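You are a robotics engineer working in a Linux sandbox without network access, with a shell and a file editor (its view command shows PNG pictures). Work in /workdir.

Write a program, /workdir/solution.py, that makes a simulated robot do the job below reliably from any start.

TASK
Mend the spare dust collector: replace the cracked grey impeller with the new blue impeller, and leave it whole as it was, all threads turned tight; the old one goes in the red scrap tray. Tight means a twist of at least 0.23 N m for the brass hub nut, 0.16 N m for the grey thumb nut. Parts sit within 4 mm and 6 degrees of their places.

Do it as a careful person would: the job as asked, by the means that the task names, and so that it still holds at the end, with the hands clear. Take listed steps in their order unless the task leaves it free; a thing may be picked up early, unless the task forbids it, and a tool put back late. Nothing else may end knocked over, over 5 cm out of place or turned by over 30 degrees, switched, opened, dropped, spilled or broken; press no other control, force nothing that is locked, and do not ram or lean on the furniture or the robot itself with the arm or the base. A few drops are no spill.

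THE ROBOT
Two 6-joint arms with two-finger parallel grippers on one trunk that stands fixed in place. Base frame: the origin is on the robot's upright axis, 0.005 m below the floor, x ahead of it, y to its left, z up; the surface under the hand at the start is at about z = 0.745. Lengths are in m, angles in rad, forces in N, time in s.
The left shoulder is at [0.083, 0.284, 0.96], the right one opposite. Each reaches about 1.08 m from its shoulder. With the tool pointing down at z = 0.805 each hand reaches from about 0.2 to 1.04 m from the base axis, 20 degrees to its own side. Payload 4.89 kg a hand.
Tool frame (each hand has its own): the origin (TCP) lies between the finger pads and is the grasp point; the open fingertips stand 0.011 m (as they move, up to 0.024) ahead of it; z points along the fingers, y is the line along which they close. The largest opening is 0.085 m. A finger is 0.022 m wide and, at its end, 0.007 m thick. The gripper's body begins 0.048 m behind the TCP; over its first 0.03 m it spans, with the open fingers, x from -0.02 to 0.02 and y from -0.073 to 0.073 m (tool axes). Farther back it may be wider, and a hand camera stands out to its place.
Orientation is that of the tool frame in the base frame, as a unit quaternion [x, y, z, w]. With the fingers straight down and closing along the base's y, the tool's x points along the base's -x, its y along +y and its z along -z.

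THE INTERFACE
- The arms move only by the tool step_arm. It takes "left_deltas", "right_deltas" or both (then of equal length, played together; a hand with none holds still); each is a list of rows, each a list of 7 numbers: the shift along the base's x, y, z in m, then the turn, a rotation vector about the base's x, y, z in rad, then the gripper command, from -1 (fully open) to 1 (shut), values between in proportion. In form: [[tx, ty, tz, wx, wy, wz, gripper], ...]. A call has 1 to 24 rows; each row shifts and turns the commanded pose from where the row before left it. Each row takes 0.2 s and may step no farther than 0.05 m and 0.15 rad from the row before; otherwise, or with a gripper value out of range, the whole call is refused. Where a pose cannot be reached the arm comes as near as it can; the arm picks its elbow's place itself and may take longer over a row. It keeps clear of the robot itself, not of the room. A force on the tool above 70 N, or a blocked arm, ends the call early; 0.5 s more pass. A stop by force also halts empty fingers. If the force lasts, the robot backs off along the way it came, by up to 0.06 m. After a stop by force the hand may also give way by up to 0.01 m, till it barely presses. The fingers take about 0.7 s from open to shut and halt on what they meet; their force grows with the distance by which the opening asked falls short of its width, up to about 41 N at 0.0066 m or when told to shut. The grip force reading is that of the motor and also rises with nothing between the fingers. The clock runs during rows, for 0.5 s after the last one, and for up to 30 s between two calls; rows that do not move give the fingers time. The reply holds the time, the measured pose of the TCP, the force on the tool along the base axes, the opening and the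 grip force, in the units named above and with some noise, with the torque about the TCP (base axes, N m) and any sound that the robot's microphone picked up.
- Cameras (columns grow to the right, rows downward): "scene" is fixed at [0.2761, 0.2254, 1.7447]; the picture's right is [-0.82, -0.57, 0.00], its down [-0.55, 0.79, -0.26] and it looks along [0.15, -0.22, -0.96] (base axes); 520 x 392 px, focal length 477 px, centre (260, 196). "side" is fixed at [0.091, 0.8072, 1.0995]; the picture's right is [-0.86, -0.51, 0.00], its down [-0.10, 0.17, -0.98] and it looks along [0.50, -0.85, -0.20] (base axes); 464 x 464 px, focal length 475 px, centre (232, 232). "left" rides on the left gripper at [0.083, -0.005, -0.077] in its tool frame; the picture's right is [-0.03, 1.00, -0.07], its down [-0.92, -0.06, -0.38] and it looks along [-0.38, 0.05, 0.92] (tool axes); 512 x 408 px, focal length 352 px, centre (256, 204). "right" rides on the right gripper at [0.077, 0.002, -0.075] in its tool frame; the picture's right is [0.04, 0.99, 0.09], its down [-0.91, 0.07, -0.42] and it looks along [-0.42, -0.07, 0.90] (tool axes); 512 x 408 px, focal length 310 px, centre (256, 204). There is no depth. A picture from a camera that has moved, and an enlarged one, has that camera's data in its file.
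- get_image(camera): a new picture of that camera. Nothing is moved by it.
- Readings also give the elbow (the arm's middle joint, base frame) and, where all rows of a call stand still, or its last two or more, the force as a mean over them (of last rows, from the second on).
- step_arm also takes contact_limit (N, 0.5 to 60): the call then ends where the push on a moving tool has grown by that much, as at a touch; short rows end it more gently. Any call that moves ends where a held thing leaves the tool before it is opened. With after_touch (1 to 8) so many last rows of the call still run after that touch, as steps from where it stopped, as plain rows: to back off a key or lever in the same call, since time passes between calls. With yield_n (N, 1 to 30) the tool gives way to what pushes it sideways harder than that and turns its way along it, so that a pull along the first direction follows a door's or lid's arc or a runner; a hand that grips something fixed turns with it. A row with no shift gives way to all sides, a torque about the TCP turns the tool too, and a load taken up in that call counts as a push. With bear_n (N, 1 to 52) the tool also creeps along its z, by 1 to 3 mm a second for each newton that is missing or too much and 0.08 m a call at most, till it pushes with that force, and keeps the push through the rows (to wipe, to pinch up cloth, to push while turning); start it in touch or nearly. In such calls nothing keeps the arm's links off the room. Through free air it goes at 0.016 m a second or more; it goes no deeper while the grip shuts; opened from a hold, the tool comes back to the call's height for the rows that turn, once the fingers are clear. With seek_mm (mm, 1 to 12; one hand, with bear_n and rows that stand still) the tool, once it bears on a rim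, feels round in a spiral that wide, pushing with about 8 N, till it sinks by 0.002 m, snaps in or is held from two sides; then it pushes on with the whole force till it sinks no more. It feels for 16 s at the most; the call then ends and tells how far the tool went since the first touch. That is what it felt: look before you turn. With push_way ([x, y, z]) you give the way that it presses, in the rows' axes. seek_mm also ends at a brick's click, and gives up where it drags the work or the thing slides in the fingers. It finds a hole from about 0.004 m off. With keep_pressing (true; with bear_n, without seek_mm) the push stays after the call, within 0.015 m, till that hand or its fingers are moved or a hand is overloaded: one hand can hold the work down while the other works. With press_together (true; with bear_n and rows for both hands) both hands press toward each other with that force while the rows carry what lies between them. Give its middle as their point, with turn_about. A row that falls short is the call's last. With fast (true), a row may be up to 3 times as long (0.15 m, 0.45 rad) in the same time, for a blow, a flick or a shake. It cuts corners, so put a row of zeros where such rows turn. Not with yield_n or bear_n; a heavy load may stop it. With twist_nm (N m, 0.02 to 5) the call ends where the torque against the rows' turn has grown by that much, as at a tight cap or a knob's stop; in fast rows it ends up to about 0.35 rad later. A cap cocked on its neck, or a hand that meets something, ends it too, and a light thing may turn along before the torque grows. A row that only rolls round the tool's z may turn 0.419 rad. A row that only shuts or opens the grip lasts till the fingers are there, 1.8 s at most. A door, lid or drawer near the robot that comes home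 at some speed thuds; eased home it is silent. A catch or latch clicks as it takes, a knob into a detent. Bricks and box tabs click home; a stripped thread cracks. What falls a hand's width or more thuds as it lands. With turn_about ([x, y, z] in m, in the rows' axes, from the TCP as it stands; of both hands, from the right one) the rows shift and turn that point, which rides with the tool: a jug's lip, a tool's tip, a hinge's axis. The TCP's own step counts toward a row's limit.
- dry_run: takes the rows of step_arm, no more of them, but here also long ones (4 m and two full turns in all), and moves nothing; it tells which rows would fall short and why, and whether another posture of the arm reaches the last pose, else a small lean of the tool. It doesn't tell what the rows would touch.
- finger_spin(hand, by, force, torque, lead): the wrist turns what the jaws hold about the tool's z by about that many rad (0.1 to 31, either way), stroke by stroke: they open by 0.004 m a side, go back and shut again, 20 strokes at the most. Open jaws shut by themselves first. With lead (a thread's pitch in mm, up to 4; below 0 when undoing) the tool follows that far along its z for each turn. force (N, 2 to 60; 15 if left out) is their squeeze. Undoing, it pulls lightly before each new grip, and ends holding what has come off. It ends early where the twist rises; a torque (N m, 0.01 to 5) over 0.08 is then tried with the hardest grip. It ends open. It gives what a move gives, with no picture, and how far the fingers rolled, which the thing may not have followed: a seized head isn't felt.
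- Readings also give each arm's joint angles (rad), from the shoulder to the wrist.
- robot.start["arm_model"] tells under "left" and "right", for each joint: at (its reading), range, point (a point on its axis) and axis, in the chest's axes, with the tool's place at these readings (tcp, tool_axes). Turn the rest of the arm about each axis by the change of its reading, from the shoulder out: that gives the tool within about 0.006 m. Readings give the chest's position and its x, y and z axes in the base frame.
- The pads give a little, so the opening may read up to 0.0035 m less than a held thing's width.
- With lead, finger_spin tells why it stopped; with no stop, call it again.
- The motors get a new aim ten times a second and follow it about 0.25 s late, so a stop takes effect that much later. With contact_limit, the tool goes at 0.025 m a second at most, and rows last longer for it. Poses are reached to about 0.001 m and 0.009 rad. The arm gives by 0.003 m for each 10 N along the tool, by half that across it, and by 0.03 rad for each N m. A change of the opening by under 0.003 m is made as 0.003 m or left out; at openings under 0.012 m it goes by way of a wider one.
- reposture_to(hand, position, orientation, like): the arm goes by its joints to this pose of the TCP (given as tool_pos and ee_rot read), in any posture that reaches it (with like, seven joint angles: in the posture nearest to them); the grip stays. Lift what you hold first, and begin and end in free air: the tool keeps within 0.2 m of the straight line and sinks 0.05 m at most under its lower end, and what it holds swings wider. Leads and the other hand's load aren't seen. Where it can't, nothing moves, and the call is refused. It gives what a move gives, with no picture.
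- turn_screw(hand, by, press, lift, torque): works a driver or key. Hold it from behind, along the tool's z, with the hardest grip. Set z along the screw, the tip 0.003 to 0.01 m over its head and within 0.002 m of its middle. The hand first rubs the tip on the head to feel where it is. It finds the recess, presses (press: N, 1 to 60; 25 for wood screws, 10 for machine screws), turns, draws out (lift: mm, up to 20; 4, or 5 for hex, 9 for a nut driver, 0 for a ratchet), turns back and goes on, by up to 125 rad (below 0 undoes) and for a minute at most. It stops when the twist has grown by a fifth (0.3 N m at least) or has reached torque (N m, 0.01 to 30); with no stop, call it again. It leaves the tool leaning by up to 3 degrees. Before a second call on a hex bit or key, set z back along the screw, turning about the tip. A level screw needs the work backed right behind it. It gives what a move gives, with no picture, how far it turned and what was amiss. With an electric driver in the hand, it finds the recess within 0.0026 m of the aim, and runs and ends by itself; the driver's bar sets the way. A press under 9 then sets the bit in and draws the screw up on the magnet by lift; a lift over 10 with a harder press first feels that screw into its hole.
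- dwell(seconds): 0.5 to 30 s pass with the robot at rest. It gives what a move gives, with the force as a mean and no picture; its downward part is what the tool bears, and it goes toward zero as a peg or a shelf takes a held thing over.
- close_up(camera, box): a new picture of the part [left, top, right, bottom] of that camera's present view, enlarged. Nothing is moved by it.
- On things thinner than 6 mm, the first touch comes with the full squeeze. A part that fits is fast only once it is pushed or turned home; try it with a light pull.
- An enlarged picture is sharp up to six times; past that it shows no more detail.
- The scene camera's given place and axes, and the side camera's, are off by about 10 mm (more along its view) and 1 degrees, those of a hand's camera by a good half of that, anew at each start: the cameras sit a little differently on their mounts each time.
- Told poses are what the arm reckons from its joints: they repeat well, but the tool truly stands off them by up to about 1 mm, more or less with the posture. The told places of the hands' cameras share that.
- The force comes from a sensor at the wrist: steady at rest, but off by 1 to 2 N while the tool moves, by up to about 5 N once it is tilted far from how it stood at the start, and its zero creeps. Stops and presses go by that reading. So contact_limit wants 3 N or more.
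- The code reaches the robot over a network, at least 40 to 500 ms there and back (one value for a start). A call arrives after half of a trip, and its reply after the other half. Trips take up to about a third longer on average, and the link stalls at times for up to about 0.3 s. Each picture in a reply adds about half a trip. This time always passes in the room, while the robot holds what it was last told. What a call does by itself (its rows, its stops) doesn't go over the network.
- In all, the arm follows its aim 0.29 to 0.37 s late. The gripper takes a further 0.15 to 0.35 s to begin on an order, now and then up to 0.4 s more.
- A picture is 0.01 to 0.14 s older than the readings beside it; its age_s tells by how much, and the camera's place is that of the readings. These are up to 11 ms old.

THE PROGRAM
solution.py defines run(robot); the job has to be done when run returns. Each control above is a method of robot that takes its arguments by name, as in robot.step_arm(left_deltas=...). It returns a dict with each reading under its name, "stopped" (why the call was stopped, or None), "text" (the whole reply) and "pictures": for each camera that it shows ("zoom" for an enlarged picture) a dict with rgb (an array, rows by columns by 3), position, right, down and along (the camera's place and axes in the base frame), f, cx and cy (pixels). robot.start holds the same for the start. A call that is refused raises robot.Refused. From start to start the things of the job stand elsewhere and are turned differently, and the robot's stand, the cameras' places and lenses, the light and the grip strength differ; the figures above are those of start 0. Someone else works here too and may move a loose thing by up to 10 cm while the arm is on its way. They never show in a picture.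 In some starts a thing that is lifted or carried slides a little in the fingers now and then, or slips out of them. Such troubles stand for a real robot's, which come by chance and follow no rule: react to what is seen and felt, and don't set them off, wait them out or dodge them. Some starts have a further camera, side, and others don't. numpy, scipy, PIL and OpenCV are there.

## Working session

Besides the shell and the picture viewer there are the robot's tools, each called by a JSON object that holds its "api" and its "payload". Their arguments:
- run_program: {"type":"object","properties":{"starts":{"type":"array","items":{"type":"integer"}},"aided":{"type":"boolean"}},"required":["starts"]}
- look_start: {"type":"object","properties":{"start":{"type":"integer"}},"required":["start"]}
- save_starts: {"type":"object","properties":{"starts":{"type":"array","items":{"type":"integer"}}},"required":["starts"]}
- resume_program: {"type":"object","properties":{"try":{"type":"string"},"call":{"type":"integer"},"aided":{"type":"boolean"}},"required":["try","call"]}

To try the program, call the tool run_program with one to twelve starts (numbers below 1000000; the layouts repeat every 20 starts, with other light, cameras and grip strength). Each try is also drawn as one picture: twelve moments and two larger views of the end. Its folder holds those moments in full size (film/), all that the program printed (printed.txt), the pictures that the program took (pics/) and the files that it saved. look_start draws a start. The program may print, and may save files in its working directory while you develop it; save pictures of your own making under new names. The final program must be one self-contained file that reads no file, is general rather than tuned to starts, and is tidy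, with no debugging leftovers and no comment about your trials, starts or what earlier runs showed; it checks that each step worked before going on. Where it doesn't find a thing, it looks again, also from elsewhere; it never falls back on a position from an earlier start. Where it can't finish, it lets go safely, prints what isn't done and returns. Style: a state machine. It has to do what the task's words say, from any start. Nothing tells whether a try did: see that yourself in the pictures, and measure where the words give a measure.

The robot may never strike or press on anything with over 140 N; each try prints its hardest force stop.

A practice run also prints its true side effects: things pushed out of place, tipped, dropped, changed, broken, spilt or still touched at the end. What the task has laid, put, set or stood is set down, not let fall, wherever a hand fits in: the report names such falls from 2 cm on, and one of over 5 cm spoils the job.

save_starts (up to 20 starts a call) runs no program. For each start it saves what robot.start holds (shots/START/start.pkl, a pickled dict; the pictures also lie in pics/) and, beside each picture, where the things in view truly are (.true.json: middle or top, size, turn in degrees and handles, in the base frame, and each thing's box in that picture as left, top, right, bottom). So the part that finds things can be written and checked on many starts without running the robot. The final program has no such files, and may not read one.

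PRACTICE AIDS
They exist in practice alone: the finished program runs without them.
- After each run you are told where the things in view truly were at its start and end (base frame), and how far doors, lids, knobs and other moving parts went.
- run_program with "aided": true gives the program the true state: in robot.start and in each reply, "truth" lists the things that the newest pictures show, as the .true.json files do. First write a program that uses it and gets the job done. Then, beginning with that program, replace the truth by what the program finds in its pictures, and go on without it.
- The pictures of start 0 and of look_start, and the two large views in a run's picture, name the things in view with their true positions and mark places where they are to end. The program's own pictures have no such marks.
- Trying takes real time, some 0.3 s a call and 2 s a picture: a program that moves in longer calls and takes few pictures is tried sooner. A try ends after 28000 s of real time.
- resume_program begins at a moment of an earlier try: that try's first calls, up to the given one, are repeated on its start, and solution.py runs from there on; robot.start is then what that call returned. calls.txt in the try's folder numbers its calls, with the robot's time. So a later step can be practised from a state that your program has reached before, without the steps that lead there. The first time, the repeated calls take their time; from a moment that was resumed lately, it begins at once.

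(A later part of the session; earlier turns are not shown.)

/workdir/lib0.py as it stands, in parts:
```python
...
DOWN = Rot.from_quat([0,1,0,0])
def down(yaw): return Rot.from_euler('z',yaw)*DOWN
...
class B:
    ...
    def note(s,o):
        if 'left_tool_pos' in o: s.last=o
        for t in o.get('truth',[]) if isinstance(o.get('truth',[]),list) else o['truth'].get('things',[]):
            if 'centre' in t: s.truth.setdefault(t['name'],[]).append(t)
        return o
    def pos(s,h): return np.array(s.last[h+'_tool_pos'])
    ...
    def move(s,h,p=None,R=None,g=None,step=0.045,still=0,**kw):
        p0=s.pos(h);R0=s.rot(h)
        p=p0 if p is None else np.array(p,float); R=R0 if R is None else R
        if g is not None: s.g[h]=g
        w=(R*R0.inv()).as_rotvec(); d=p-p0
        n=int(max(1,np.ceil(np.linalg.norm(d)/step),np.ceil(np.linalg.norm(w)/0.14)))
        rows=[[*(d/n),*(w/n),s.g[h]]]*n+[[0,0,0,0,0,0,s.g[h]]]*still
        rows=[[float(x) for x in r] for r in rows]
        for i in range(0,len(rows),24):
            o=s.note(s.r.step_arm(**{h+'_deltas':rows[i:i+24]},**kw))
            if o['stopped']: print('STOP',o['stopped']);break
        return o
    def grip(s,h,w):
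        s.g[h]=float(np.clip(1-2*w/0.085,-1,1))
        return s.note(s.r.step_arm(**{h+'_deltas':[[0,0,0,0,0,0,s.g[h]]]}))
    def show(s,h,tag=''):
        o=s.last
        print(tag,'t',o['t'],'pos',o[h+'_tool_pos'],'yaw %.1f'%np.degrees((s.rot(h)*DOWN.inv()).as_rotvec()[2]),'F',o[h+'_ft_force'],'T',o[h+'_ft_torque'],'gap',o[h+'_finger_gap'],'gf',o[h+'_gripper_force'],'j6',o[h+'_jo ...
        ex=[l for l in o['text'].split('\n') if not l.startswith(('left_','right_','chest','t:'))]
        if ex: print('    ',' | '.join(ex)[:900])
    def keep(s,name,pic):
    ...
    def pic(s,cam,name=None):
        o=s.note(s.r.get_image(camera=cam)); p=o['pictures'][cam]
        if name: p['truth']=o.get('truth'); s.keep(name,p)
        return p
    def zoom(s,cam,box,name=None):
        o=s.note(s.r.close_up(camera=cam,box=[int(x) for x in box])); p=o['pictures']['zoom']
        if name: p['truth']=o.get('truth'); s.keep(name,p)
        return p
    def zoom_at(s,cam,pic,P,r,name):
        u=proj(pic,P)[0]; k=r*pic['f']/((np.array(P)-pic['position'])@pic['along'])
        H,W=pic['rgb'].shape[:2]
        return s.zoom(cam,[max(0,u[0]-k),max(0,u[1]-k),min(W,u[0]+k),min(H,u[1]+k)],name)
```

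```bash
cd /workdir; ls runs/002_start0 runs/002_start0/*/ | head -80; cat runs/002_start0/calls.txt | cut -c1-150 | head; cat > mont.py <<'EOF'
import sys,cv2,numpy as np
def mont(files,out,cols=3,W=520,H=408):
    ims=[]
    for f in files:
        im=cv2.imread(f) if isinstance(f,str) else f
        k=min(W/im.shape[1],H/im.shape[0])
        im=cv2.resize(im,None,fx=k,fy=k,interpolation=cv2.INTER_AREA if k<1 else cv2.INTER_CUBIC)
        c=np.zeros((H,W,3),np.uint8); c[:min(H,im.shape[0]),:min(W,im.shape[1])]=im[:H,:W]
        if isinstance(f,str): cv2.putText(c,f.split('/')[-1][:-4],(3,14),0,0.45,(0,255,255),1)
        ims.append(c)
    cols=min(cols,len(ims))
    while len(ims)%cols: ims.append(ims[0]*0)
    cv2.imwrite(out,np.vstack([np.hstack(ims[i:i+cols]) for i in range(0,len(ims),cols)]))
if __name__=='__main__':
    import os
    mont(sys.argv[1:],'v/m.png',int(os.environ.get('C',3)),int(os.environ.get('W',520)),int(os.environ.get('H',408)))
EOF
d=runs/002_start0; python3 mont.py $d/{leafz,sideleaf,sidecase,top,imp,impz}.png
```

```text
runs/002_start0:
calls.txt
film
film.png
imp.pkl
imp.png
impz.pkl
impz.png
leaf.pkl
leaf.png
leafz.pkl
leafz.png
pics
printed.txt
scene.pkl
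scene.png
scenecase.pkl
scenecase.png
sceneleaf.pkl
sceneleaf.png
side.pkl
side.png
sidecase.pkl
sidecase.png
sideleaf.pkl
sideleaf.png
solution.py
top.pkl
top.png

runs/002_start0/film/:
00_0s.png
01_0s.png
02_5s.png
03_5s.png
04_5s.png
05_6s.png
06_6s.png
07_13s.png
08_13s.png
09_13s.png
10_15s.png
11_15s.png

runs/002_start0/pics/:
000_left.json
000_left.png
000_right.json
000_right.png
000_scene.json
000_scene.png
000_side.json
000_side.png
002_right.json
002_right.png
003_zoom.json
003_zoom.png
005_side.json
005_side.png
006_zoom.json
006_zoom.png
008_zoom.json
008_zoom.png
009_scene.json
009_scene.png
010_zoom.json
010_zoom.png
011_zoom.json
011_zoom.png
014_left.json
014_left.png
018_right.json
018_right.png
019_zoom.json
019_zoom.png
1 1.5 s step_arm
2 1.7 s get_image
3 2.0 s close_up
4 4.5 s step_arm
5 4.8 s get_image
6 5.1 s close_up
7 5.4 s close_up
8 5.7 s get_image
9 6.0 s close_up
10 6.3 s close_up
```

View /workdir/v/m.png

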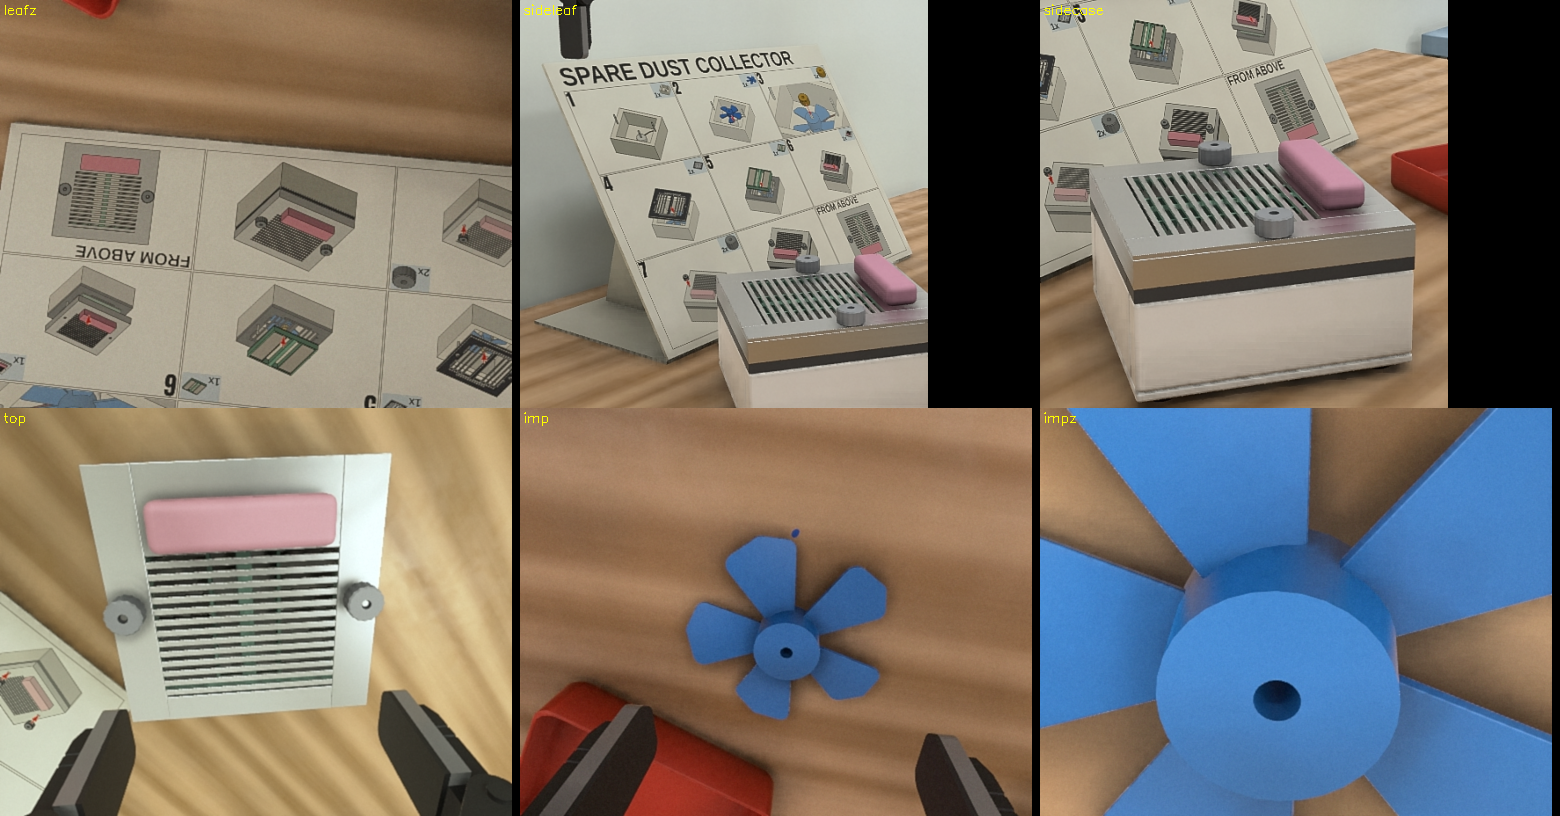

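```bash
cd /workdir; cat lib0.py > solution.py; cat >> solution.py <<'EOF'
def run(robot):
    b=B(robot)
    L=np.array(b.truth['leaflet'][0]['centre'])
    b.move('right',[0.62,-0.03,1.06],Rot.from_euler('y',-0.6)*DOWN); b.show('right')
    p=b.pic('right','leaf')
    # leaflet face: bottom x~0.69 z .745, top x~0.83 z 1.025
    for i,(t,y) in enumerate([(.72,.14),(.72,0),(.72,-.14),(.44,.14),(.44,0),(.44,-.14),(.15,.14),(.15,0),(.15,-.14)]):
        P=[0.69+0.145*t,L[1]+y,0.745+0.28*t]
        try: b.zoom_at('right',p,P,0.06,'p%d'%(i+1))
        except Exception as e: print(i,e)
EOF
```

```text
(no output)
```

{"api": "run_program", "payload": {"starts": [0], "aided": true}}

```text
start 0: the program ran to its end; ended at 5 s after 11 calls; force stops 0; side effects: none; picture: runs/003_start0/film.png
truly, at the start (base frame, m): spare dust collector case middle [0.53, 0.168, 0.797], turned -41.0 degrees; blue impeller middle [0.35, -0.072, 0.755], turned 127.0 degrees; fan guard middle [0.53, 0.168, 0.817], turned -41.0 degrees; pleated filter cassette middle [0.53, 0.168, 0.828], turned -41.0 degrees; padded grille middle [0.53, 0.168, 0.839], turned -41.0 degrees; grey thumb nut middle [0.475, 0.216, 0.845], turned -41.0 degrees; grey thumb nut middle [0.585, 0.12, 0.845], turned -41.0 degrees; red scrap tray top [0.491, -0.174, 0.749], turned 61.0 degrees; leaflet middle [0.79, -0.033, 0.885], turned -92.0 degrees; red scrap tray middle [0.491, -0.174, 0.761], turned -119.0 degrees
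truly, at the end (base frame, m): spare dust collector case middle [0.53, 0.168, 0.797], turned -41.0 degrees; blue impeller middle [0.35, -0.072, 0.755], turned 127.0 degrees; fan guard middle [0.53, 0.168, 0.817], turned -41.0 degrees; pleated filter cassette middle [0.53, 0.168, 0.828], turned -41.0 degrees; padded grille middle [0.53, 0.168, 0.839], turned -41.0 degrees; grey thumb nut middle [0.475, 0.216, 0.845], turned -41.0 degrees; grey thumb nut middle [0.585, 0.12, 0.845], turned -41.0 degrees; red scrap tray top [0.491, -0.174, 0.749], turned 61.0 degrees; leaflet middle [0.79, -0.033, 0.885], turned -92.0 degrees; red scrap tray middle [0.491, -0.174, 0.761], turned -119.0 degrees
 t 1.7 pos [0.6197, -0.03, 1.06] yaw -0.1 F [0.5, -0.2, 0.2] T [0.0, 0.06, -0.03] gap 0.085 gf 0.1 j6 0.433 None
     right joints allow a turn about the tool's z of: [2.618, -3.491]
```

```bash
cd /workdir; d=$(ls -d runs/* | tail -1); python3 -c "
import cv2,mont
mont.mont([cv2.imread('$d/p%d.png'%i)[::-1,::-1].copy() for i in range(1,7)],'v/m.png')"
```

```text
(no output)
```

View /workdir/v/m.png

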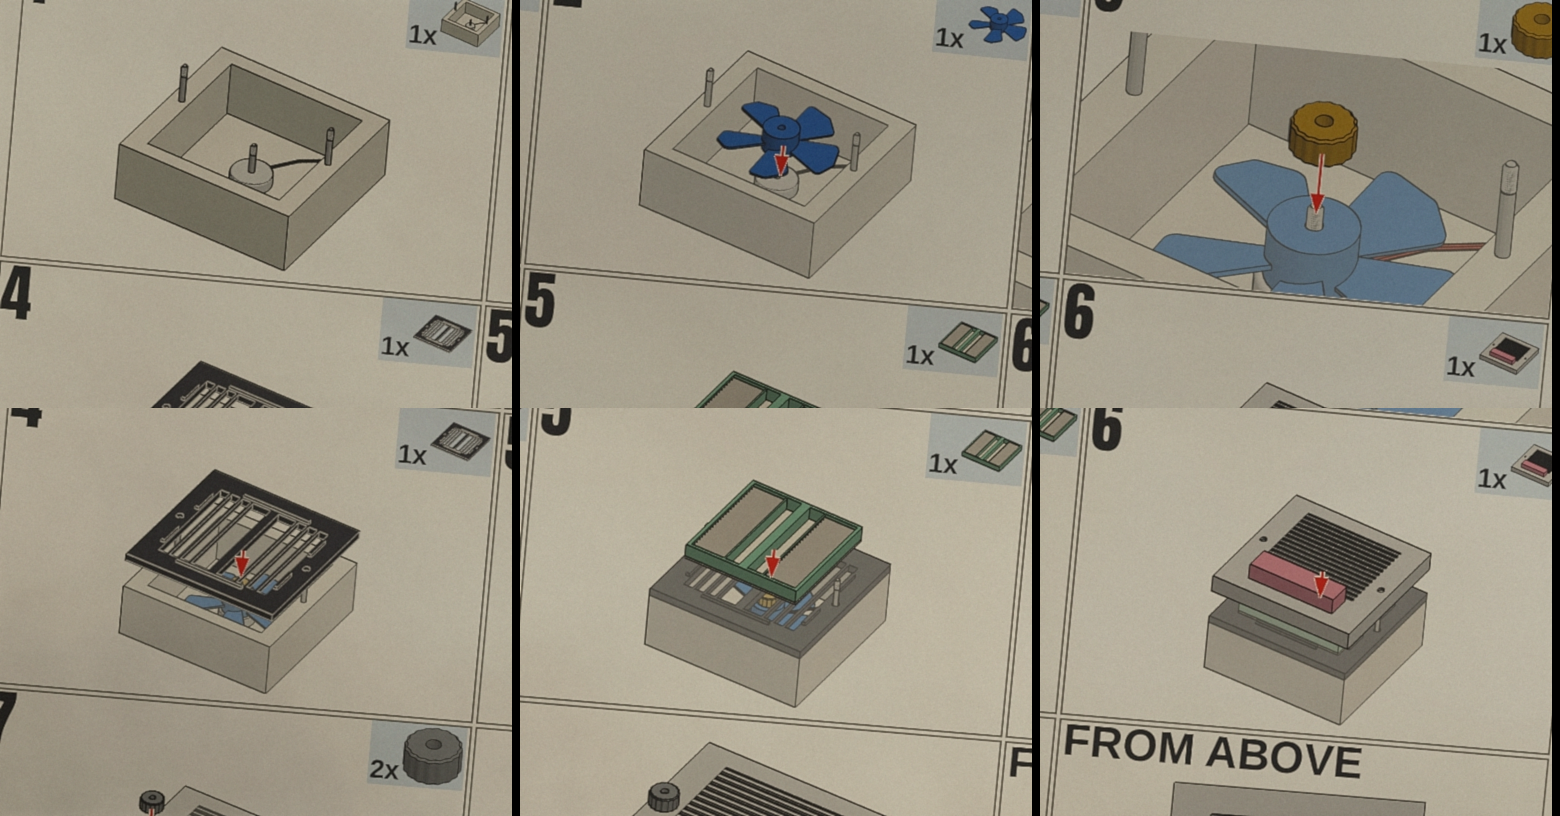

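```bash
cd /workdir; cat >> lib0.py <<'EOF'
    def tr(s,o=None):
        o=o or s.r.get_image(camera='scene')
        for t in o['truth']:
            if 'centre' in t and t['name'] not in('leaflet','red scrap tray'): print('    T',t['name'],t['centre'],t['size'],t['yaw'],t['tilt'],t['foot_top_z'])
EOF
sed -i "s/ex=\[l for l in o\['text'\].split('\\\\n') if not l.startswith(('left_','right_','chest','t:'))\]/ex=[l for l in o['text'].split('\\\\n') if not l.startswith(('left_','right_','chest','t:')) and 'joints allow' not in l]/" lib0.py; grep -n "ex=" lib0.py
cat lib0.py > solution.py; cat >> solution.py <<'EOF'
def run(robot):
    b=B(robot); h='left'
    c=b.truth['padded grille'][0]; C=np.array(c['centre']); yaw=np.radians(c['yaw'])
    ex=np.array([np.cos(yaw),np.sin(yaw),0]); ey=np.array([-np.sin(yaw),np.cos(yaw),0])
    b.move('right',[0.45,-0.45,1.05],DOWN)
    b.move(h,[0.4,0.42,0.80],DOWN)
    for w in (0.085,0.06,0.045,0.03,0.022,0.012,0.0):
        b.grip(h,w); b.move(h,[0.4,0.42,0.776],still=2); b.show(h,'free')
        b.move(h,[0.4,0.42,0.745],step=0.002,contact_limit=3); b.show(h,'touch %g'%w)
        b.move(h,[0.4,0.42,0.78])
    for k,sg in enumerate((-1,1)):
        N=C+sg*0.073*ex
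        b.grip(h,0.036)
        b.move(h,[*b.pos(h)[:2],0.92])
        b.move(h,[N[0],N[1],0.92],down(yaw+np.pi/2))
        b.move(h,[N[0],N[1],0.8645],still=2); b.show(h,'at nut')
        b.pic(h,'nut%d'%k)
        b.note(robot.finger_spin(hand=h,by=-31,lead=-1.5,force=20)); b.show(h,'spin')
        b.tr(robot.get_image(camera=h))
        b.pic(h,'nutb%d'%k)
        break
EOF
```

```text
39:        ex=[l for l in o['text'].split('\n') if not l.startswith(('left_','right_','chest','t:')) and 'joints allow' not in l]
```

{"api": "run_program", "payload": {"starts": [0], "aided": true}}

```text
start 0: the program ran to its end; ended at 130 s after 38 calls; force stops 0; side effects: the hand isn't clear of dc nut; dc nut was turned back after it was tightened; picture: runs/004_start0/film.png
truly, at the start (base frame, m): spare dust collector case middle [0.53, 0.168, 0.797], turned -41.0 degrees; blue impeller middle [0.35, -0.072, 0.755], turned 127.0 degrees; fan guard middle [0.53, 0.168, 0.817], turned -41.0 degrees; pleated filter cassette middle [0.53, 0.168, 0.828], turned -41.0 degrees; padded grille middle [0.53, 0.168, 0.839], turned -41.0 degrees; grey thumb nut middle [0.475, 0.216, 0.845], turned -41.0 degrees; grey thumb nut middle [0.585, 0.12, 0.845], turned -41.0 degrees; red scrap tray top [0.491, -0.174, 0.749], turned 61.0 degrees; leaflet middle [0.79, -0.033, 0.885], turned -92.0 degrees; red scrap tray middle [0.491, -0.174, 0.761], turned -119.0 degrees
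truly, at the end (base frame, m): spare dust collector case middle [0.529, 0.168, 0.797], turned -40.0 degrees; blue impeller middle [0.35, -0.072, 0.755], turned 127.0 degrees; fan guard middle [0.529, 0.168, 0.817], turned -40.0 degrees; pleated filter cassette middle [0.529, 0.168, 0.828], turned -40.0 degrees; padded grille middle [0.529, 0.168, 0.839], turned -40.0 degrees; grey thumb nut middle [0.474, 0.215, 0.848], turned -131.0 degrees; grey thumb nut middle [0.585, 0.12, 0.845], turned -40.0 degrees; red scrap tray top [0.491, -0.174, 0.749], turned 61.0 degrees; leaflet middle [0.79, -0.033, 0.885], turned -92.0 degrees; red scrap tray middle [0.491, -0.174, 0.761], turned -119.0 degrees
nged by as much as was asked; the commanded pose now lies on the row's line, as far along as the tool got
free t 38.2 pos [0.4001, 0.4201, 0.7756] yaw 0.0 F [-0.1, 0.4, 0.8] T [-0.06, 0.0, 0.01] gap 0.0125 gf 0.1 j6 -0.405 None
STOP stopped in row 6 (left hand): the force on the tool changed by as much as was asked; the commanded pose now lies on the row's line, as far along as the tool got
touch 0.012 t 40.1 pos [0.4004, 0.4201, 0.7691] yaw 0.0 F [0.1, -0.2, 0.8] T [0.02, -0.02, 0.01] gap 0.0125 gf 0.1 j6 -0.405 stopped in row 6 (left hand): the force on the tool changed by as much as was asked; the commanded pose now lies on the row's line, as far along as the tool got
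     stopped in row 6 (left hand): the force on the tool changed by as much as was asked; the commanded pose now lies on the row's line, as far along as the tool got
free t 44.0 pos [0.4003, 0.4203, 0.776] yaw 0.0 F [-0.5, -0.4, 0.3] T [0.04, -0.08, 0.03] gap 0.0 gf 29.9 j6 -0.405 None
STOP stopped in row 6 (left hand): the force on the tool changed by as much as was asked; the commanded pose now lies on the row's line, as far along as the tool got
touch 0 t 45.9 pos [0.4005, 0.42, 0.7689] yaw 0.0 F [-0.2, 0.3, 0.5] T [-0.06, -0.03, 0.02] gap 0.0 gf 29.9 j6 -0.405 stopped in row 6 (left hand): the force on the tool changed by as much as was asked; the commanded pose now lies on the row's line, as far along as the tool got
     stopped in row 6 (left hand): the force on the tool changed by as much as was asked; the commanded pose now lies on the row's line, as far along as the tool got
at nut t 53.8 pos [0.4746, 0.2166, 0.8652] yaw 49.0 F [-0.3, -0.2, 0.4] T [0.01, -0.05, 0.03] gap 0.0359 gf 0.0 j6 1.016 None
spin t 129.1 pos [0.4737, 0.2153, 0.8692] yaw 139.0 F [0.0, 0.3, 0.7] T [-0.06, -0.01, 0.01] gap 0.0343 gf 0.0 j6 2.599 None
     fingers rolled: -17.279 | strokes: 7
    T spare dust collector case [0.529, 0.168, 0.797] [0.169, 0.169, 0.104] -40.0 0 [0.745, 0.849]
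    T blue impeller [0.35, -0.072, 0.755] [0.103, 0.104, 0.021] 127.0 0 [0.745, 0.766]
    T fan guard [0.529, 0.168, 0.817] [0.169, 0.169, 0.012] -40.0 0 [0.811, 0.823]
    T pleated filter cassette [0.529, 0.168, 0.828] [0.124, 0.124, 0.017] -40.0 0 [0.819, 0.836]
    T padded grille [0.529, 0.168, 0.839] [0.169, 0.169, 0.039] -40.0 0 [0.819, 0.858]
    T grey thumb nut [0.474, 0.215, 0.848] [0.022, 0.022, 0.012] -131.0 0 [0.842, 0.854]
    T grey thumb nut [0.585, 0.12, 0.845] [0.022, 0.022, 0.012] -40.0 0 [0.839, 0.852]
```

```bash
cd /workdir; d=$(ls -d runs/* | tail -1); grep ^touch $d/printed.txt | cut -c1-130; tail -8 $d/calls.txt; python3 mont.py $d/nut0.png $d/nutb0.png
```

```text
touch 0.085 t 10.9 pos [0.4008, 0.4207, 0.7557] yaw 0.0 F [-0.4, 0.1, 0.7] T [-0.01, -0.08, 0.01] gap 0.085 gf 0.1 j6 -0.407 stopp
touch 0.06 t 17.1 pos [0.4008, 0.4204, 0.7637] yaw 0.0 F [-0.2, 0.2, 0.6] T [-0.03, -0.03, 0.01] gap 0.0605 gf 0.0 j6 -0.405 stopp
touch 0.045 t 23.0 pos [0.3997, 0.42, 0.7666] yaw 0.0 F [-0.2, 0.6, 0.5] T [-0.1, -0.01, 0.02] gap 0.0452 gf 0.0 j6 -0.405 stopped
touch 0.03 t 28.8 pos [0.4002, 0.42, 0.7684] yaw 0.0 F [0.5, 0.2, 0.8] T [-0.05, 0.05, 0.02] gap 0.0304 gf 0.1 j6 -0.405 stopped i
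touch 0.022 t 34.5 pos [0.4002, 0.42, 0.7692] yaw 0.0 F [0.1, 0.5, 0.8] T [-0.09, -0.01, 0.01] gap 0.0222 gf 0.0 j6 -0.405 stopped
touch 0.012 t 40.1 pos [0.4004, 0.4201, 0.7691] yaw 0.0 F [0.1, -0.2, 0.8] T [0.02, -0.02, 0.01] gap 0.0125 gf 0.1 j6 -0.405 stopp
touch 0 t 45.9 pos [0.4005, 0.42, 0.7689] yaw 0.0 F [-0.2, 0.3, 0.5] T [-0.06, -0.03, 0.02] gap 0.0 gf 29.9 j6 -0.405 stopped in r
31 48.5 s step_arm
32 50.1 s step_arm
33 52.3 s step_arm
34 53.8 s step_arm
35 54.0 s get_image
36 129.1 s finger_spin
37 129.3 s get_image
38 129.6 s get_image
```

View /workdir/v/m.png

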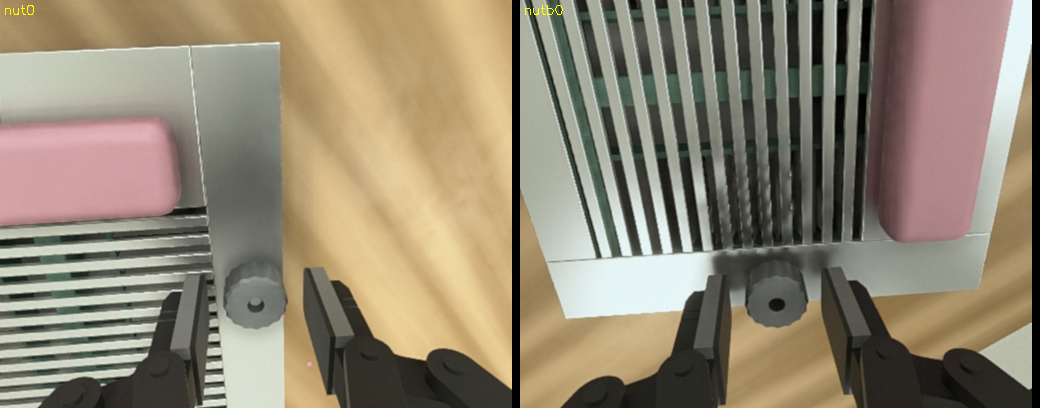

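```bash
cd /workdir; python3 - <<'EOF'
s=open('lib0.py').read()
s=s.replace("if o['stopped']: print('STOP',o['stopped']);break","if o['stopped']: break")
s=s.replace("o[h+'_joint angles'][-1],o['stopped'])","o[h+'_joint angles'][-1])")
s=s.replace("print('    ',' | '.join(ex)[:900])","print('    ',' | '.join(ex).replace('; the commanded pose now lies on the row\\'s line, as far along as the tool got','')[:500])")
s=s.replace("def tr(s,o=None):","def tr(s,o=None,only=''):").replace("not in('leaflet','red scrap tray')","not in('leaflet','red scrap tray') and any(k in t['name'] for k in only.split(','))")
open('lib0.py','w').write(s)
EOF
cat lib0.py > solution.py; cat >> solution.py <<'EOF'
import time
def run(robot):
    b=B(robot); h='left'; b.g[h]=0.2
    for i in range(4):
        t=time.time()
        b.note(robot.finger_spin(hand=h,by=-31,lead=-1.0,force=20)); b.show(h,'spin'); print(time.time()-t)
        gap=b.last[h+'_finger_gap']
        b.tr(robot.get_image(camera=h),'nut,case')
        if gap<0.025: break
    b.g[h]=1
    b.move(h,b.pos(h)+[0,0,0.03],step=0.005,contact_limit=6); b.show(h,'up')
    b.tr(robot.get_image(camera=h),'nut,case')
    p=b.pic(h,'a')
    b.zoom(h,[176,200,336,330],'b')
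    p=b.pic('side')
    b.zoom_at('side',p,b.pos(h)-[0,0,0.035],0.04,'c')
EOF
```

```text
(no output)
```

{"api": "resume_program", "payload": {"try": "004_start0", "call": 36, "aided": true}}

```text
start 0: the program ran to its end; ended at 239 s after 10 calls; force stops 0; side effects: dc nut is still touched; picture: runs/005_start0/film.png
truly, at the start (base frame, m): spare dust collector case middle [0.53, 0.168, 0.797], turned -41.0 degrees; blue impeller middle [0.35, -0.072, 0.755], turned 127.0 degrees; fan guard middle [0.53, 0.168, 0.817], turned -41.0 degrees; pleated filter cassette middle [0.53, 0.168, 0.828], turned -41.0 degrees; padded grille middle [0.53, 0.168, 0.839], turned -41.0 degrees; grey thumb nut middle [0.475, 0.216, 0.845], turned -41.0 degrees; grey thumb nut middle [0.585, 0.12, 0.845], turned -41.0 degrees; red scrap tray top [0.491, -0.174, 0.749], turned 61.0 degrees; leaflet middle [0.79, -0.033, 0.885], turned -92.0 degrees; red scrap tray middle [0.491, -0.174, 0.761], turned -119.0 degrees
truly, at the end (base frame, m): spare dust collector case middle [0.529, 0.168, 0.797], turned -41.0 degrees; blue impeller middle [0.35, -0.072, 0.755], turned 127.0 degrees; fan guard middle [0.529, 0.168, 0.817], turned -41.0 degrees; pleated filter cassette middle [0.53, 0.168, 0.828], turned -41.0 degrees; padded grille middle [0.529, 0.168, 0.839], turned -41.0 degrees; grey thumb nut middle [0.474, 0.216, 0.886], turned 53.0 degrees; grey thumb nut middle [0.585, 0.121, 0.845], turned -41.0 degrees; red scrap tray top [0.491, -0.174, 0.749], turned 61.0 degrees; leaflet middle [0.79, -0.033, 0.885], turned -92.0 degrees; red scrap tray middle [0.491, -0.174, 0.761], turned -119.0 degrees
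spin t 204.1 pos [0.4739, 0.2158, 0.8715] yaw 139.6 F [-0.2, 0.1, 0.0] T [-0.02, -0.06, -0.01] gap 0.0343 gf 0.0 j6 2.599
     fingers rolled: -15.708 | strokes: 6
75.33201432228088
    T spare dust collector case [0.53, 0.168, 0.797] [0.169, 0.169, 0.104] -41.0 0 [0.745, 0.849]
    T grey thumb nut [0.474, 0.216, 0.85] [0.022, 0.022, 0.012] 52.0 0 [0.844, 0.856]
    T grey thumb nut [0.585, 0.121, 0.845] [0.022, 0.022, 0.012] -41.0 0 [0.839, 0.852]
spin t 235.1 pos [0.474, 0.216, 0.8779] yaw 139.6 F [0.3, 0.0, 0.2] T [0.01, 0.03, 0.0] gap 0.0222 gf 40.6 j6 2.597
     fingers rolled: -6.283 | strokes: 3 | stopped: it has come off its thread and is still held
31.76356029510498
    T spare dust collector case [0.529, 0.168, 0.797] [0.169, 0.169, 0.104] -41.0 0 [0.745, 0.849]
    T grey thumb nut [0.474, 0.216, 0.856] [0.022, 0.022, 0.012] 53.0 1 [0.85, 0.863]
    T grey thumb nut [0.585, 0.121, 0.845] [0.022, 0.022, 0.012] -41.0 0 [0.839, 0.852]
up t 237.6 pos [0.4736, 0.2159, 0.9078] yaw 139.6 F [0.1, 0.3, -0.2] T [-0.06, 0.01, -0.01] gap 0.0222 gf 40.6 j6 2.597
    T spare dust collector case [0.529, 0.168, 0.797] [0.169, 0.169, 0.104] -41.0 0 [0.745, 0.849]
    T grey thumb nut [0.474, 0.216, 0.886] [0.022, 0.022, 0.012] 53.0 1 [0.88, 0.893]
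    T grey thumb nut [0.585, 0.121, 0.845] [0.022, 0.022, 0.012] -41.0 0 [0.839, 0.852]
```

```bash
cd /workdir; d=$(ls -d runs/* | tail -1); echo $d; cat $d/calls.txt | tail -12; python3 mont.py $d/{a,b,c}.png
```

```text
runs/005_start0
35 54.0 s get_image
36 129.1 s finger_spin
37 204.1 s finger_spin
38 204.3 s get_image
39 235.1 s finger_spin
40 235.3 s get_image
41 237.6 s step_arm
42 237.8 s get_image
43 238.1 s get_image
44 238.4 s close_up
45 238.7 s get_image
46 239.0 s close_up
```

View /workdir/v/m.png

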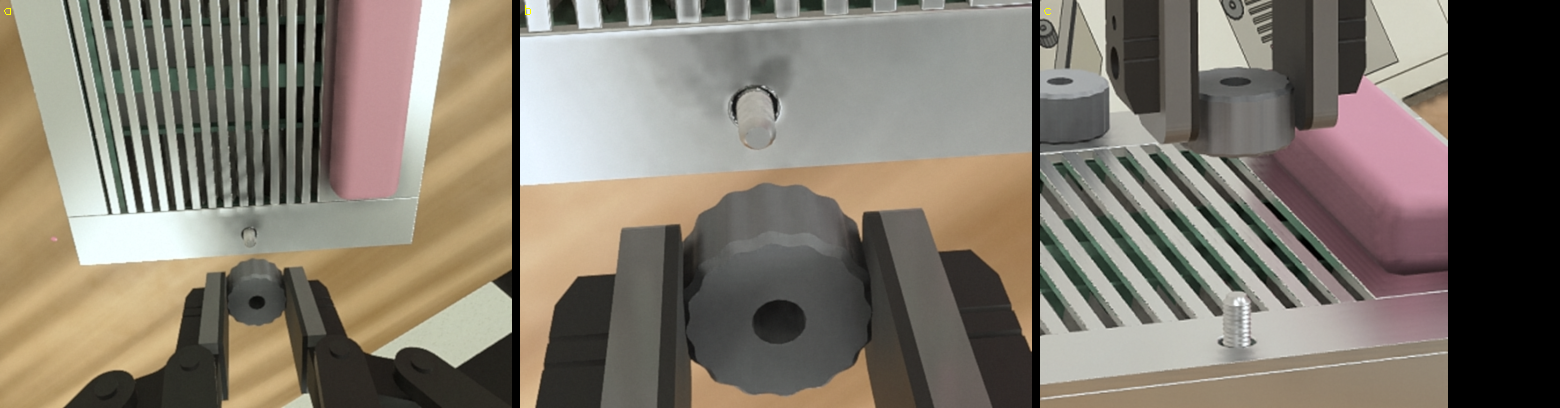

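```bash
cd /workdir; cat >> lib0.py <<'EOF'
    def rows(s,h,rows,**kw):
        return s.note(s.r.step_arm(**{h+'_deltas':[[float(x) for x in r] for r in rows]},**kw))
    def roll(s,h,a,dz=0,**kw):
        n=int(np.ceil(abs(a)/0.41))
        return s.rows(h,[[0,0,dz/n,0,0,a/n,s.g[h]]]*n,**kw)
EOF
cat lib0.py > solution.py; cat >> solution.py <<'EOF'
def run(robot):
    b=B(robot); h='left'; b.g[h]=1
    C=np.array([0.5295,0.168,0]); yaw=np.radians(-41)
    ex=np.array([np.cos(yaw),np.sin(yaw),0]); ey=np.array([-np.sin(yaw),np.cos(yaw),0])
    b.move(h,[0.33,0.12,0.90],DOWN); b.move(h,[0.33,0.12,0.78])
    b.move(h,[0.33,0.12,0.76],step=0.002,contact_limit=3); b.show(h,'down')
    b.grip(h,0.036); b.move(h,[0.33,0.12,0.91])
    b.move(h,[0.585,0.121,0.91]); b.move(h,[0.585,0.121,0.8645],still=2); b.show(h,'at')
    for i in range(2):
        b.rows(h,[[0,0,0,0,0,0,b.g[h]]]); b.show(h,'zero')
    for d in (2,2,2,-2,-2,-2):
        b.rows(h,[[d*1e-4,0,0,0,0,0,b.g[h]]]); b.show(h,'dx %d'%d)
    j=b.last[h+'_joint angles'][-1]
    b.roll(h,-2.9-j); b.show(h,'back')
    for i in range(9):
        b.grip(h,0.0); b.show(h,'grip')
        if i>=4:
            b.rows(h,[[0,0,0.002,0,0,0,b.g[h]]]*3,contact_limit=3); b.show(h,'pull')
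            if not b.last['stopped']: break
        try: b.roll(h,5.8,0.0009)
        except robot.Refused as e:
            print(e); b.roll(h,5.8)
        b.show(h,'turn')
        b.grip(h,0.032)
        b.roll(h,-5.8); b.show(h,'back')
    b.tr(robot.get_image(camera=h),'nut,case')
EOF
```

```text
(no output)
```

{"api": "resume_program", "payload": {"try": "005_start0", "call": 41, "aided": true}}

```text
start 0: the program ran to its end; ended at 346 s after 50 calls; force stops 0; side effects: dc nut is still touched; picture: runs/006_start0/film.png
truly, at the start (base frame, m): spare dust collector case middle [0.53, 0.168, 0.797], turned -41.0 degrees; blue impeller middle [0.35, -0.072, 0.755], turned 127.0 degrees; fan guard middle [0.53, 0.168, 0.817], turned -41.0 degrees; pleated filter cassette middle [0.53, 0.168, 0.828], turned -41.0 degrees; padded grille middle [0.53, 0.168, 0.839], turned -41.0 degrees; grey thumb nut middle [0.475, 0.216, 0.845], turned -41.0 degrees; grey thumb nut middle [0.585, 0.12, 0.845], turned -41.0 degrees; red scrap tray top [0.491, -0.174, 0.749], turned 61.0 degrees; leaflet middle [0.79, -0.033, 0.885], turned -92.0 degrees; red scrap tray middle [0.491, -0.174, 0.761], turned -119.0 degrees
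truly, at the end (base frame, m): spare dust collector case middle [0.529, 0.169, 0.797], turned -41.0 degrees; blue impeller middle [0.35, -0.072, 0.755], turned 127.0 degrees; fan guard middle [0.529, 0.169, 0.817], turned -41.0 degrees; pleated filter cassette middle [0.529, 0.169, 0.828], turned -41.0 degrees; padded grille middle [0.529, 0.169, 0.839], turned -41.0 degrees; grey thumb nut middle [0.33, 0.12, 0.751], turned -87.0 degrees; grey thumb nut middle [0.584, 0.121, 0.857], turned 125.0 degrees; red scrap tray top [0.491, -0.174, 0.749], turned 61.0 degrees; leaflet middle [0.79, -0.033, 0.885], turned -92.0 degrees; red scrap tray middle [0.491, -0.174, 0.761], turned -119.0 degrees
os [0.5842, 0.1214, 0.8689] yaw 176.9 F [0.1, 0.5, 1.0] T [-0.03, 0.0, 0.01] gap 0.0222 gf 40.6 j6 -2.901
turn t 301.4 pos [0.5839, 0.1214, 0.8698] yaw 149.3 F [0.3, -0.2, -3.2] T [-0.02, 0.01, 0.03] gap 0.0218 gf 40.6 j6 2.902
back t 307.4 pos [0.584, 0.1212, 0.871] yaw 177.1 F [-0.9, 0.0, 1.0] T [-0.02, -0.12, 0.01] gap 0.032 gf 0.1 j6 -2.899
grip t 308.8 pos [0.584, 0.121, 0.871] yaw 177.1 F [-0.8, 0.4, 0.7] T [0.03, -0.11, 0.02] gap 0.0218 gf 40.4 j6 -2.897
pull t 310.1 pos [0.584, 0.121, 0.871] yaw 177.1 F [-0.9, 0.2, 0.6] T [0.03, -0.09, 0.02] gap 0.0218 gf 41.5 j6 -2.897
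     stopped in row 3 (left hand): the force on the tool changed by as much as was asked
turn t 313.8 pos [0.584, 0.1212, 0.8716] yaw 149.3 F [-0.2, -1.0, -2.2] T [0.05, -0.03, 0.0] gap 0.0218 gf 41.3 j6 2.902
back t 319.0 pos [0.5842, 0.1212, 0.8729] yaw 177.0 F [-0.8, 0.0, 0.5] T [-0.03, -0.13, 0.01] gap 0.032 gf 0.0 j6 -2.901
grip t 320.4 pos [0.5842, 0.1211, 0.8729] yaw 177.2 F [-0.8, -0.6, 0.7] T [-0.08, -0.14, 0.0] gap 0.0222 gf 40.9 j6 -2.899
pull t 321.6 pos [0.5842, 0.1211, 0.8729] yaw 177.2 F [-0.9, 0.6, 0.7] T [-0.12, -0.09, -0.01] gap 0.0222 gf 41.5 j6 -2.899
     stopped in row 3 (left hand): the force on the tool changed by as much as was asked
turn t 325.4 pos [0.5843, 0.1212, 0.8735] yaw 149.5 F [-0.1, -0.3, -2.8] T [0.02, -0.05, -0.01] gap 0.0222 gf 40.6 j6 2.902
back t 330.6 pos [0.584, 0.121, 0.8747] yaw 177.1 F [-0.4, 0.1, -0.6] T [-0.04, -0.05, 0.0] gap 0.032 gf 0.1 j6 -2.897
grip t 332.2 pos [0.584, 0.1209, 0.8748] yaw 177.2 F [-0.5, 0.1, -0.3] T [-0.04, -0.06, 0.0] gap 0.0222 gf 40.7 j6 -2.894
pull t 333.4 pos [0.584, 0.121, 0.8748] yaw 177.4 F [-0.6, 0.5, -0.6] T [-0.08, -0.08, 0.01] gap 0.0222 gf 41.2 j6 -2.894
     stopped in row 3 (left hand): the force on the tool changed by as much as was asked
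turn t 337.2 pos [0.584, 0.1216, 0.8759] yaw 149.5 F [-0.5, 0.3, -0.2] T [-0.07, -0.09, 0.01] gap 0.0222 gf 40.9 j6 2.902
back t 342.4 pos [0.5837, 0.1214, 0.8758] yaw 176.9 F [-0.1, 0.1, 0.2] T [-0.03, -0.01, -0.01] gap 0.0316 gf 0.1 j6 -2.902
grip t 343.8 pos [0.5838, 0.1214, 0.8759] yaw 177.0 F [0.1, -0.1, 0.5] T [0.0, 0.01, 0.0] gap 0.0222 gf 40.7 j6 -2.901
pull t 345.2 pos [0.5838, 0.1213, 0.8825] yaw 177.0 F [-0.5, -0.1, 0.3] T [0.0, -0.07, 0.0] gap 0.0222 gf 40.7 j6 -2.901
    T spare dust collector case [0.529, 0.169, 0.797] [0.169, 0.169, 0.104] -41.0 0 [0.745, 0.849]
    T grey thumb nut [0.584, 0.121, 0.857] [0.022, 0.022, 0.012] 125.0 0 [0.851, 0.863]
```

```bash
cd /workdir; d=$(ls -d runs/* | tail -1); head -32 $d/printed.txt
```

```text
down t 245.3 pos [0.3301, 0.1195, 0.7727] yaw 0.0 F [-0.1, -0.1, 0.4] T [0.02, 0.0, 0.01] gap 0.0222 gf 41.1 j6 0.497
     stopped in row 6 (left hand): the force on the tool changed by as much as was asked
at t 251.8 pos [0.5838, 0.1211, 0.8644] yaw 0.0 F [-0.7, 0.4, 0.0] T [-0.07, -0.11, 0.0] gap 0.0363 gf 0.0 j6 0.293
zero t 252.8 pos [0.5838, 0.1211, 0.8645] yaw 0.0 F [-0.4, 0.4, 0.0] T [-0.06, -0.07, 0.01] gap 0.0363 gf 0.0 j6 0.293
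zero t 253.8 pos [0.5837, 0.1211, 0.8645] yaw 0.0 F [-0.5, 0.2, -0.1] T [-0.05, -0.09, 0.01] gap 0.0363 gf 0.1 j6 0.293
dx 2 t 254.8 pos [0.5837, 0.1211, 0.8645] yaw 0.0 F [-0.6, 0.3, -0.2] T [-0.05, -0.09, 0.0] gap 0.0363 gf 0.0 j6 0.293
dx 2 t 255.8 pos [0.5847, 0.1217, 0.8644] yaw 0.0 F [-0.2, -0.2, 0.4] T [0.01, -0.03, 0.01] gap 0.0363 gf 0.0 j6 0.291
dx 2 t 256.8 pos [0.5846, 0.1217, 0.8644] yaw 0.0 F [-0.4, -0.3, 0.2] T [0.03, -0.06, 0.0] gap 0.0363 gf 0.1 j6 0.293
dx -2 t 257.7 pos [0.5847, 0.1217, 0.8644] yaw 0.0 F [-0.2, -0.2, 0.4] T [0.02, -0.03, 0.0] gap 0.0363 gf 0.0 j6 0.291
dx -2 t 258.7 pos [0.5847, 0.1217, 0.8644] yaw 0.0 F [-0.2, -0.2, 0.4] T [0.01, -0.04, 0.0] gap 0.0363 gf 0.1 j6 0.293
dx -2 t 259.7 pos [0.5847, 0.1217, 0.8644] yaw 0.0 F [-0.3, -0.2, 0.5] T [0.01, -0.04, 0.0] gap 0.0363 gf 0.0 j6 0.291
back t 262.1 pos [0.5838, 0.1212, 0.8645] yaw 177.1 F [-0.2, -0.4, 0.4] T [0.05, -0.02, 0.01] gap 0.0363 gf 0.1 j6 -2.897
grip t 263.7 pos [0.5841, 0.1209, 0.8647] yaw 177.0 F [0.4, -2.1, 0.8] T [0.05, -0.22, -0.11] gap 0.0222 gf 40.8 j6 -2.899
turn t 267.5 pos [0.5843, 0.1211, 0.8654] yaw 149.5 F [-0.1, -0.1, -1.1] T [-0.16, 0.12, 0.02] gap 0.0222 gf 41.1 j6 2.902
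back t 272.6 pos [0.5844, 0.1211, 0.8658] yaw 177.1 F [-0.1, 0.4, 0.3] T [-0.06, -0.03, 0.01] gap 0.032 gf 0.1 j6 -2.896
grip t 274.0 pos [0.5845, 0.121, 0.866] yaw 177.1 F [-0.2, 0.0, 0.3] T [-0.06, -0.04, -0.01] gap 0.0222 gf 40.8 j6 -2.897
turn t 277.8 pos [0.5846, 0.1211, 0.8669] yaw 149.6 F [-0.5, -1.0, -2.6] T [0.08, -0.09, 0.03] gap 0.0222 gf 40.8 j6 2.904
back t 282.9 pos [0.5841, 0.1215, 0.8674] yaw 177.2 F [0.3, 0.1, 0.8] T [-0.03, 0.04, 0.01] gap 0.032 gf 0.0 j6 -2.896
grip t 284.5 pos [0.584, 0.1211, 0.8674] yaw 177.4 F [0.1, -1.5, 0.8] T [-0.04, 0.02, 0.02] gap 0.0222 gf 40.9 j6 -2.894
turn t 289.1 pos [0.584, 0.1214, 0.8683] yaw 149.4 F [-1.0, -1.6, -2.8] T [0.0, -0.05, 0.01] gap 0.0222 gf 41.0 j6 2.902
back t 295.2 pos [0.5841, 0.1213, 0.8689] yaw 176.8 F [-0.4, -0.1, 0.6] T [-0.01, -0.05, 0.01] gap 0.0324 gf 0.0 j6 -2.902
grip t 296.7 pos [0.5842, 0.1214, 0.8689] yaw 176.9 F [0.1, 0.5, 1.0] T [-0.03, 0.0, 0.01] gap 0.0222 gf 40.6 j6 -2.901
turn t 301.4 pos [0.5839, 0.1214, 0.8698] yaw 149.3 F [0.3, -0.2, -3.2] T [-0.02, 0.01, 0.03] gap 0.0218 gf 40.6 j6 2.902
back t 307.4 pos [0.584, 0.1212, 0.871] yaw 177.1 F [-0.9, 0.0, 1.0] T [-0.02, -0.12, 0.01] gap 0.032 gf 0.1 j6 -2.899
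grip t 308.8 pos [0.584, 0.121, 0.871] yaw 177.1 F [-0.8, 0.4, 0.7] T [0.03, -0.11, 0.02] gap 0.0218 gf 40.4 j6 -2.897
pull t 310.1 pos [0.584, 0.121, 0.871] yaw 177.1 F [-0.9, 0.2, 0.6] T [0.03, -0.09, 0.02] gap 0.0218 gf 41.5 j6 -2.897
     stopped in row 3 (left hand): the force on the tool changed by as much as was asked
turn t 313.8 pos [0.584, 0.1212, 0.8716] yaw 149.3 F [-0.2, -1.0, -2.2] T [0.05, -0.03, 0.0] gap 0.0218 gf 41.3 j6 2.902
back t 319.0 pos [0.5842, 0.1212, 0.8729] yaw 177.0 F [-0.8, 0.0, 0.5] T [-0.03, -0.13, 0.01] gap 0.032 gf 0.0 j6 -2.901
grip t 320.4 pos [0.5842, 0.1211, 0.8729] yaw 177.2 F [-0.8, -0.6, 0.7] T [-0.08, -0.14, 0.0] gap 0.0222 gf 40.9 j6 -2.899
pull t 321.6 pos [0.5842, 0.1211, 0.8729] yaw 177.2 F [-0.9, 0.6, 0.7] T [-0.12, -0.09, -0.01] gap 0.0222 gf 41.5 j6 -2.899
     stopped in row 3 (left hand): the force on the tool changed by as much as was asked
```

{"api": "save_starts", "payload": {"starts": [20,21,22,23,24,25,26,27,28,29,30,31,32,33,34,35,36,37,38,39]}}

```text
shots/20: start.pkl, pics/000_scene.true.json, pics/000_right.true.json, pics/000_left.true.json, pics/000_side.true.json
shots/21: start.pkl, pics/000_scene.true.json, pics/000_right.true.json, pics/000_left.true.json, pics/000_side.true.json
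shots/22: start.pkl, pics/000_scene.true.json, pics/000_right.true.json, pics/000_left.true.json, pics/000_side.true.json
shots/23: start.pkl, pics/000_scene.true.json, pics/000_right.true.json, pics/000_left.true.json, pics/000_side.true.json
shots/24: start.pkl, pics/000_scene.true.json, pics/000_right.true.json, pics/000_left.true.json, pics/000_side.true.json
shots/25: start.pkl, pics/000_scene.true.json, pics/000_right.true.json, pics/000_left.true.json, pics/000_side.true.json
shots/26: start.pkl, pics/000_scene.true.json, pics/000_right.true.json, pics/000_left.true.json, pics/000_side.true.json
shots/27: start.pkl, pics/000_scene.true.json, pics/000_right.true.json, pics/000_left.true.json, pics/000_side.true.json
shots/28: start.pkl, pics/000_scene.true.json, pics/000_right.true.json, pics/000_left.true.json, pics/000_side.true.json
shots/29: start.pkl, pics/000_scene.true.json, pics/000_right.true.json, pics/000_left.true.json, pics/000_side.true.json
shots/30: start.pkl, pics/000_scene.true.json, pics/000_right.true.json, pics/000_left.true.json, pics/000_side.true.json
shots/31: start.pkl, pics/000_scene.true.json, pics/000_right.true.json, pics/000_left.true.json, pics/000_side.true.json
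shots/32: start.pkl, pics/000_scene.true.json, pics/000_right.true.json, pics/000_left.true.json, pics/000_side.true.json
shots/33: start.pkl, pics/000_scene.true.json, pics/000_right.true.json, pics/000_left.true.json, pics/000_side.true.json
shots/34: start.pkl, pics/000_scene.true.json, pics/000_right.true.json, pics/000_left.true.json, pics/000_side.true.json
shots/35: start.pkl, pics/000_scene.true.json, pics/000_right.true.json, pics/000_left.true.json, pics/000_side.true.json
shots/36: start.pkl, pics/000_scene.true.json, pics/000_right.true.json, pics/000_left.true.json, pics/000_side.true.json
shots/37: start.pkl, pics/000_scene.true.json, pics/000_right.true.json, pics/000_left.true.json, pics/000_side.true.json
shots/38: start.pkl, pics/000_scene.true.json, pics/000_right.true.json, pics/000_left.true.json, pics/000_side.true.json
shots/39: start.pkl, pics/000_scene.true.json, pics/000_right.true.json, pics/000_left.true.json, pics/000_side.true.json
```

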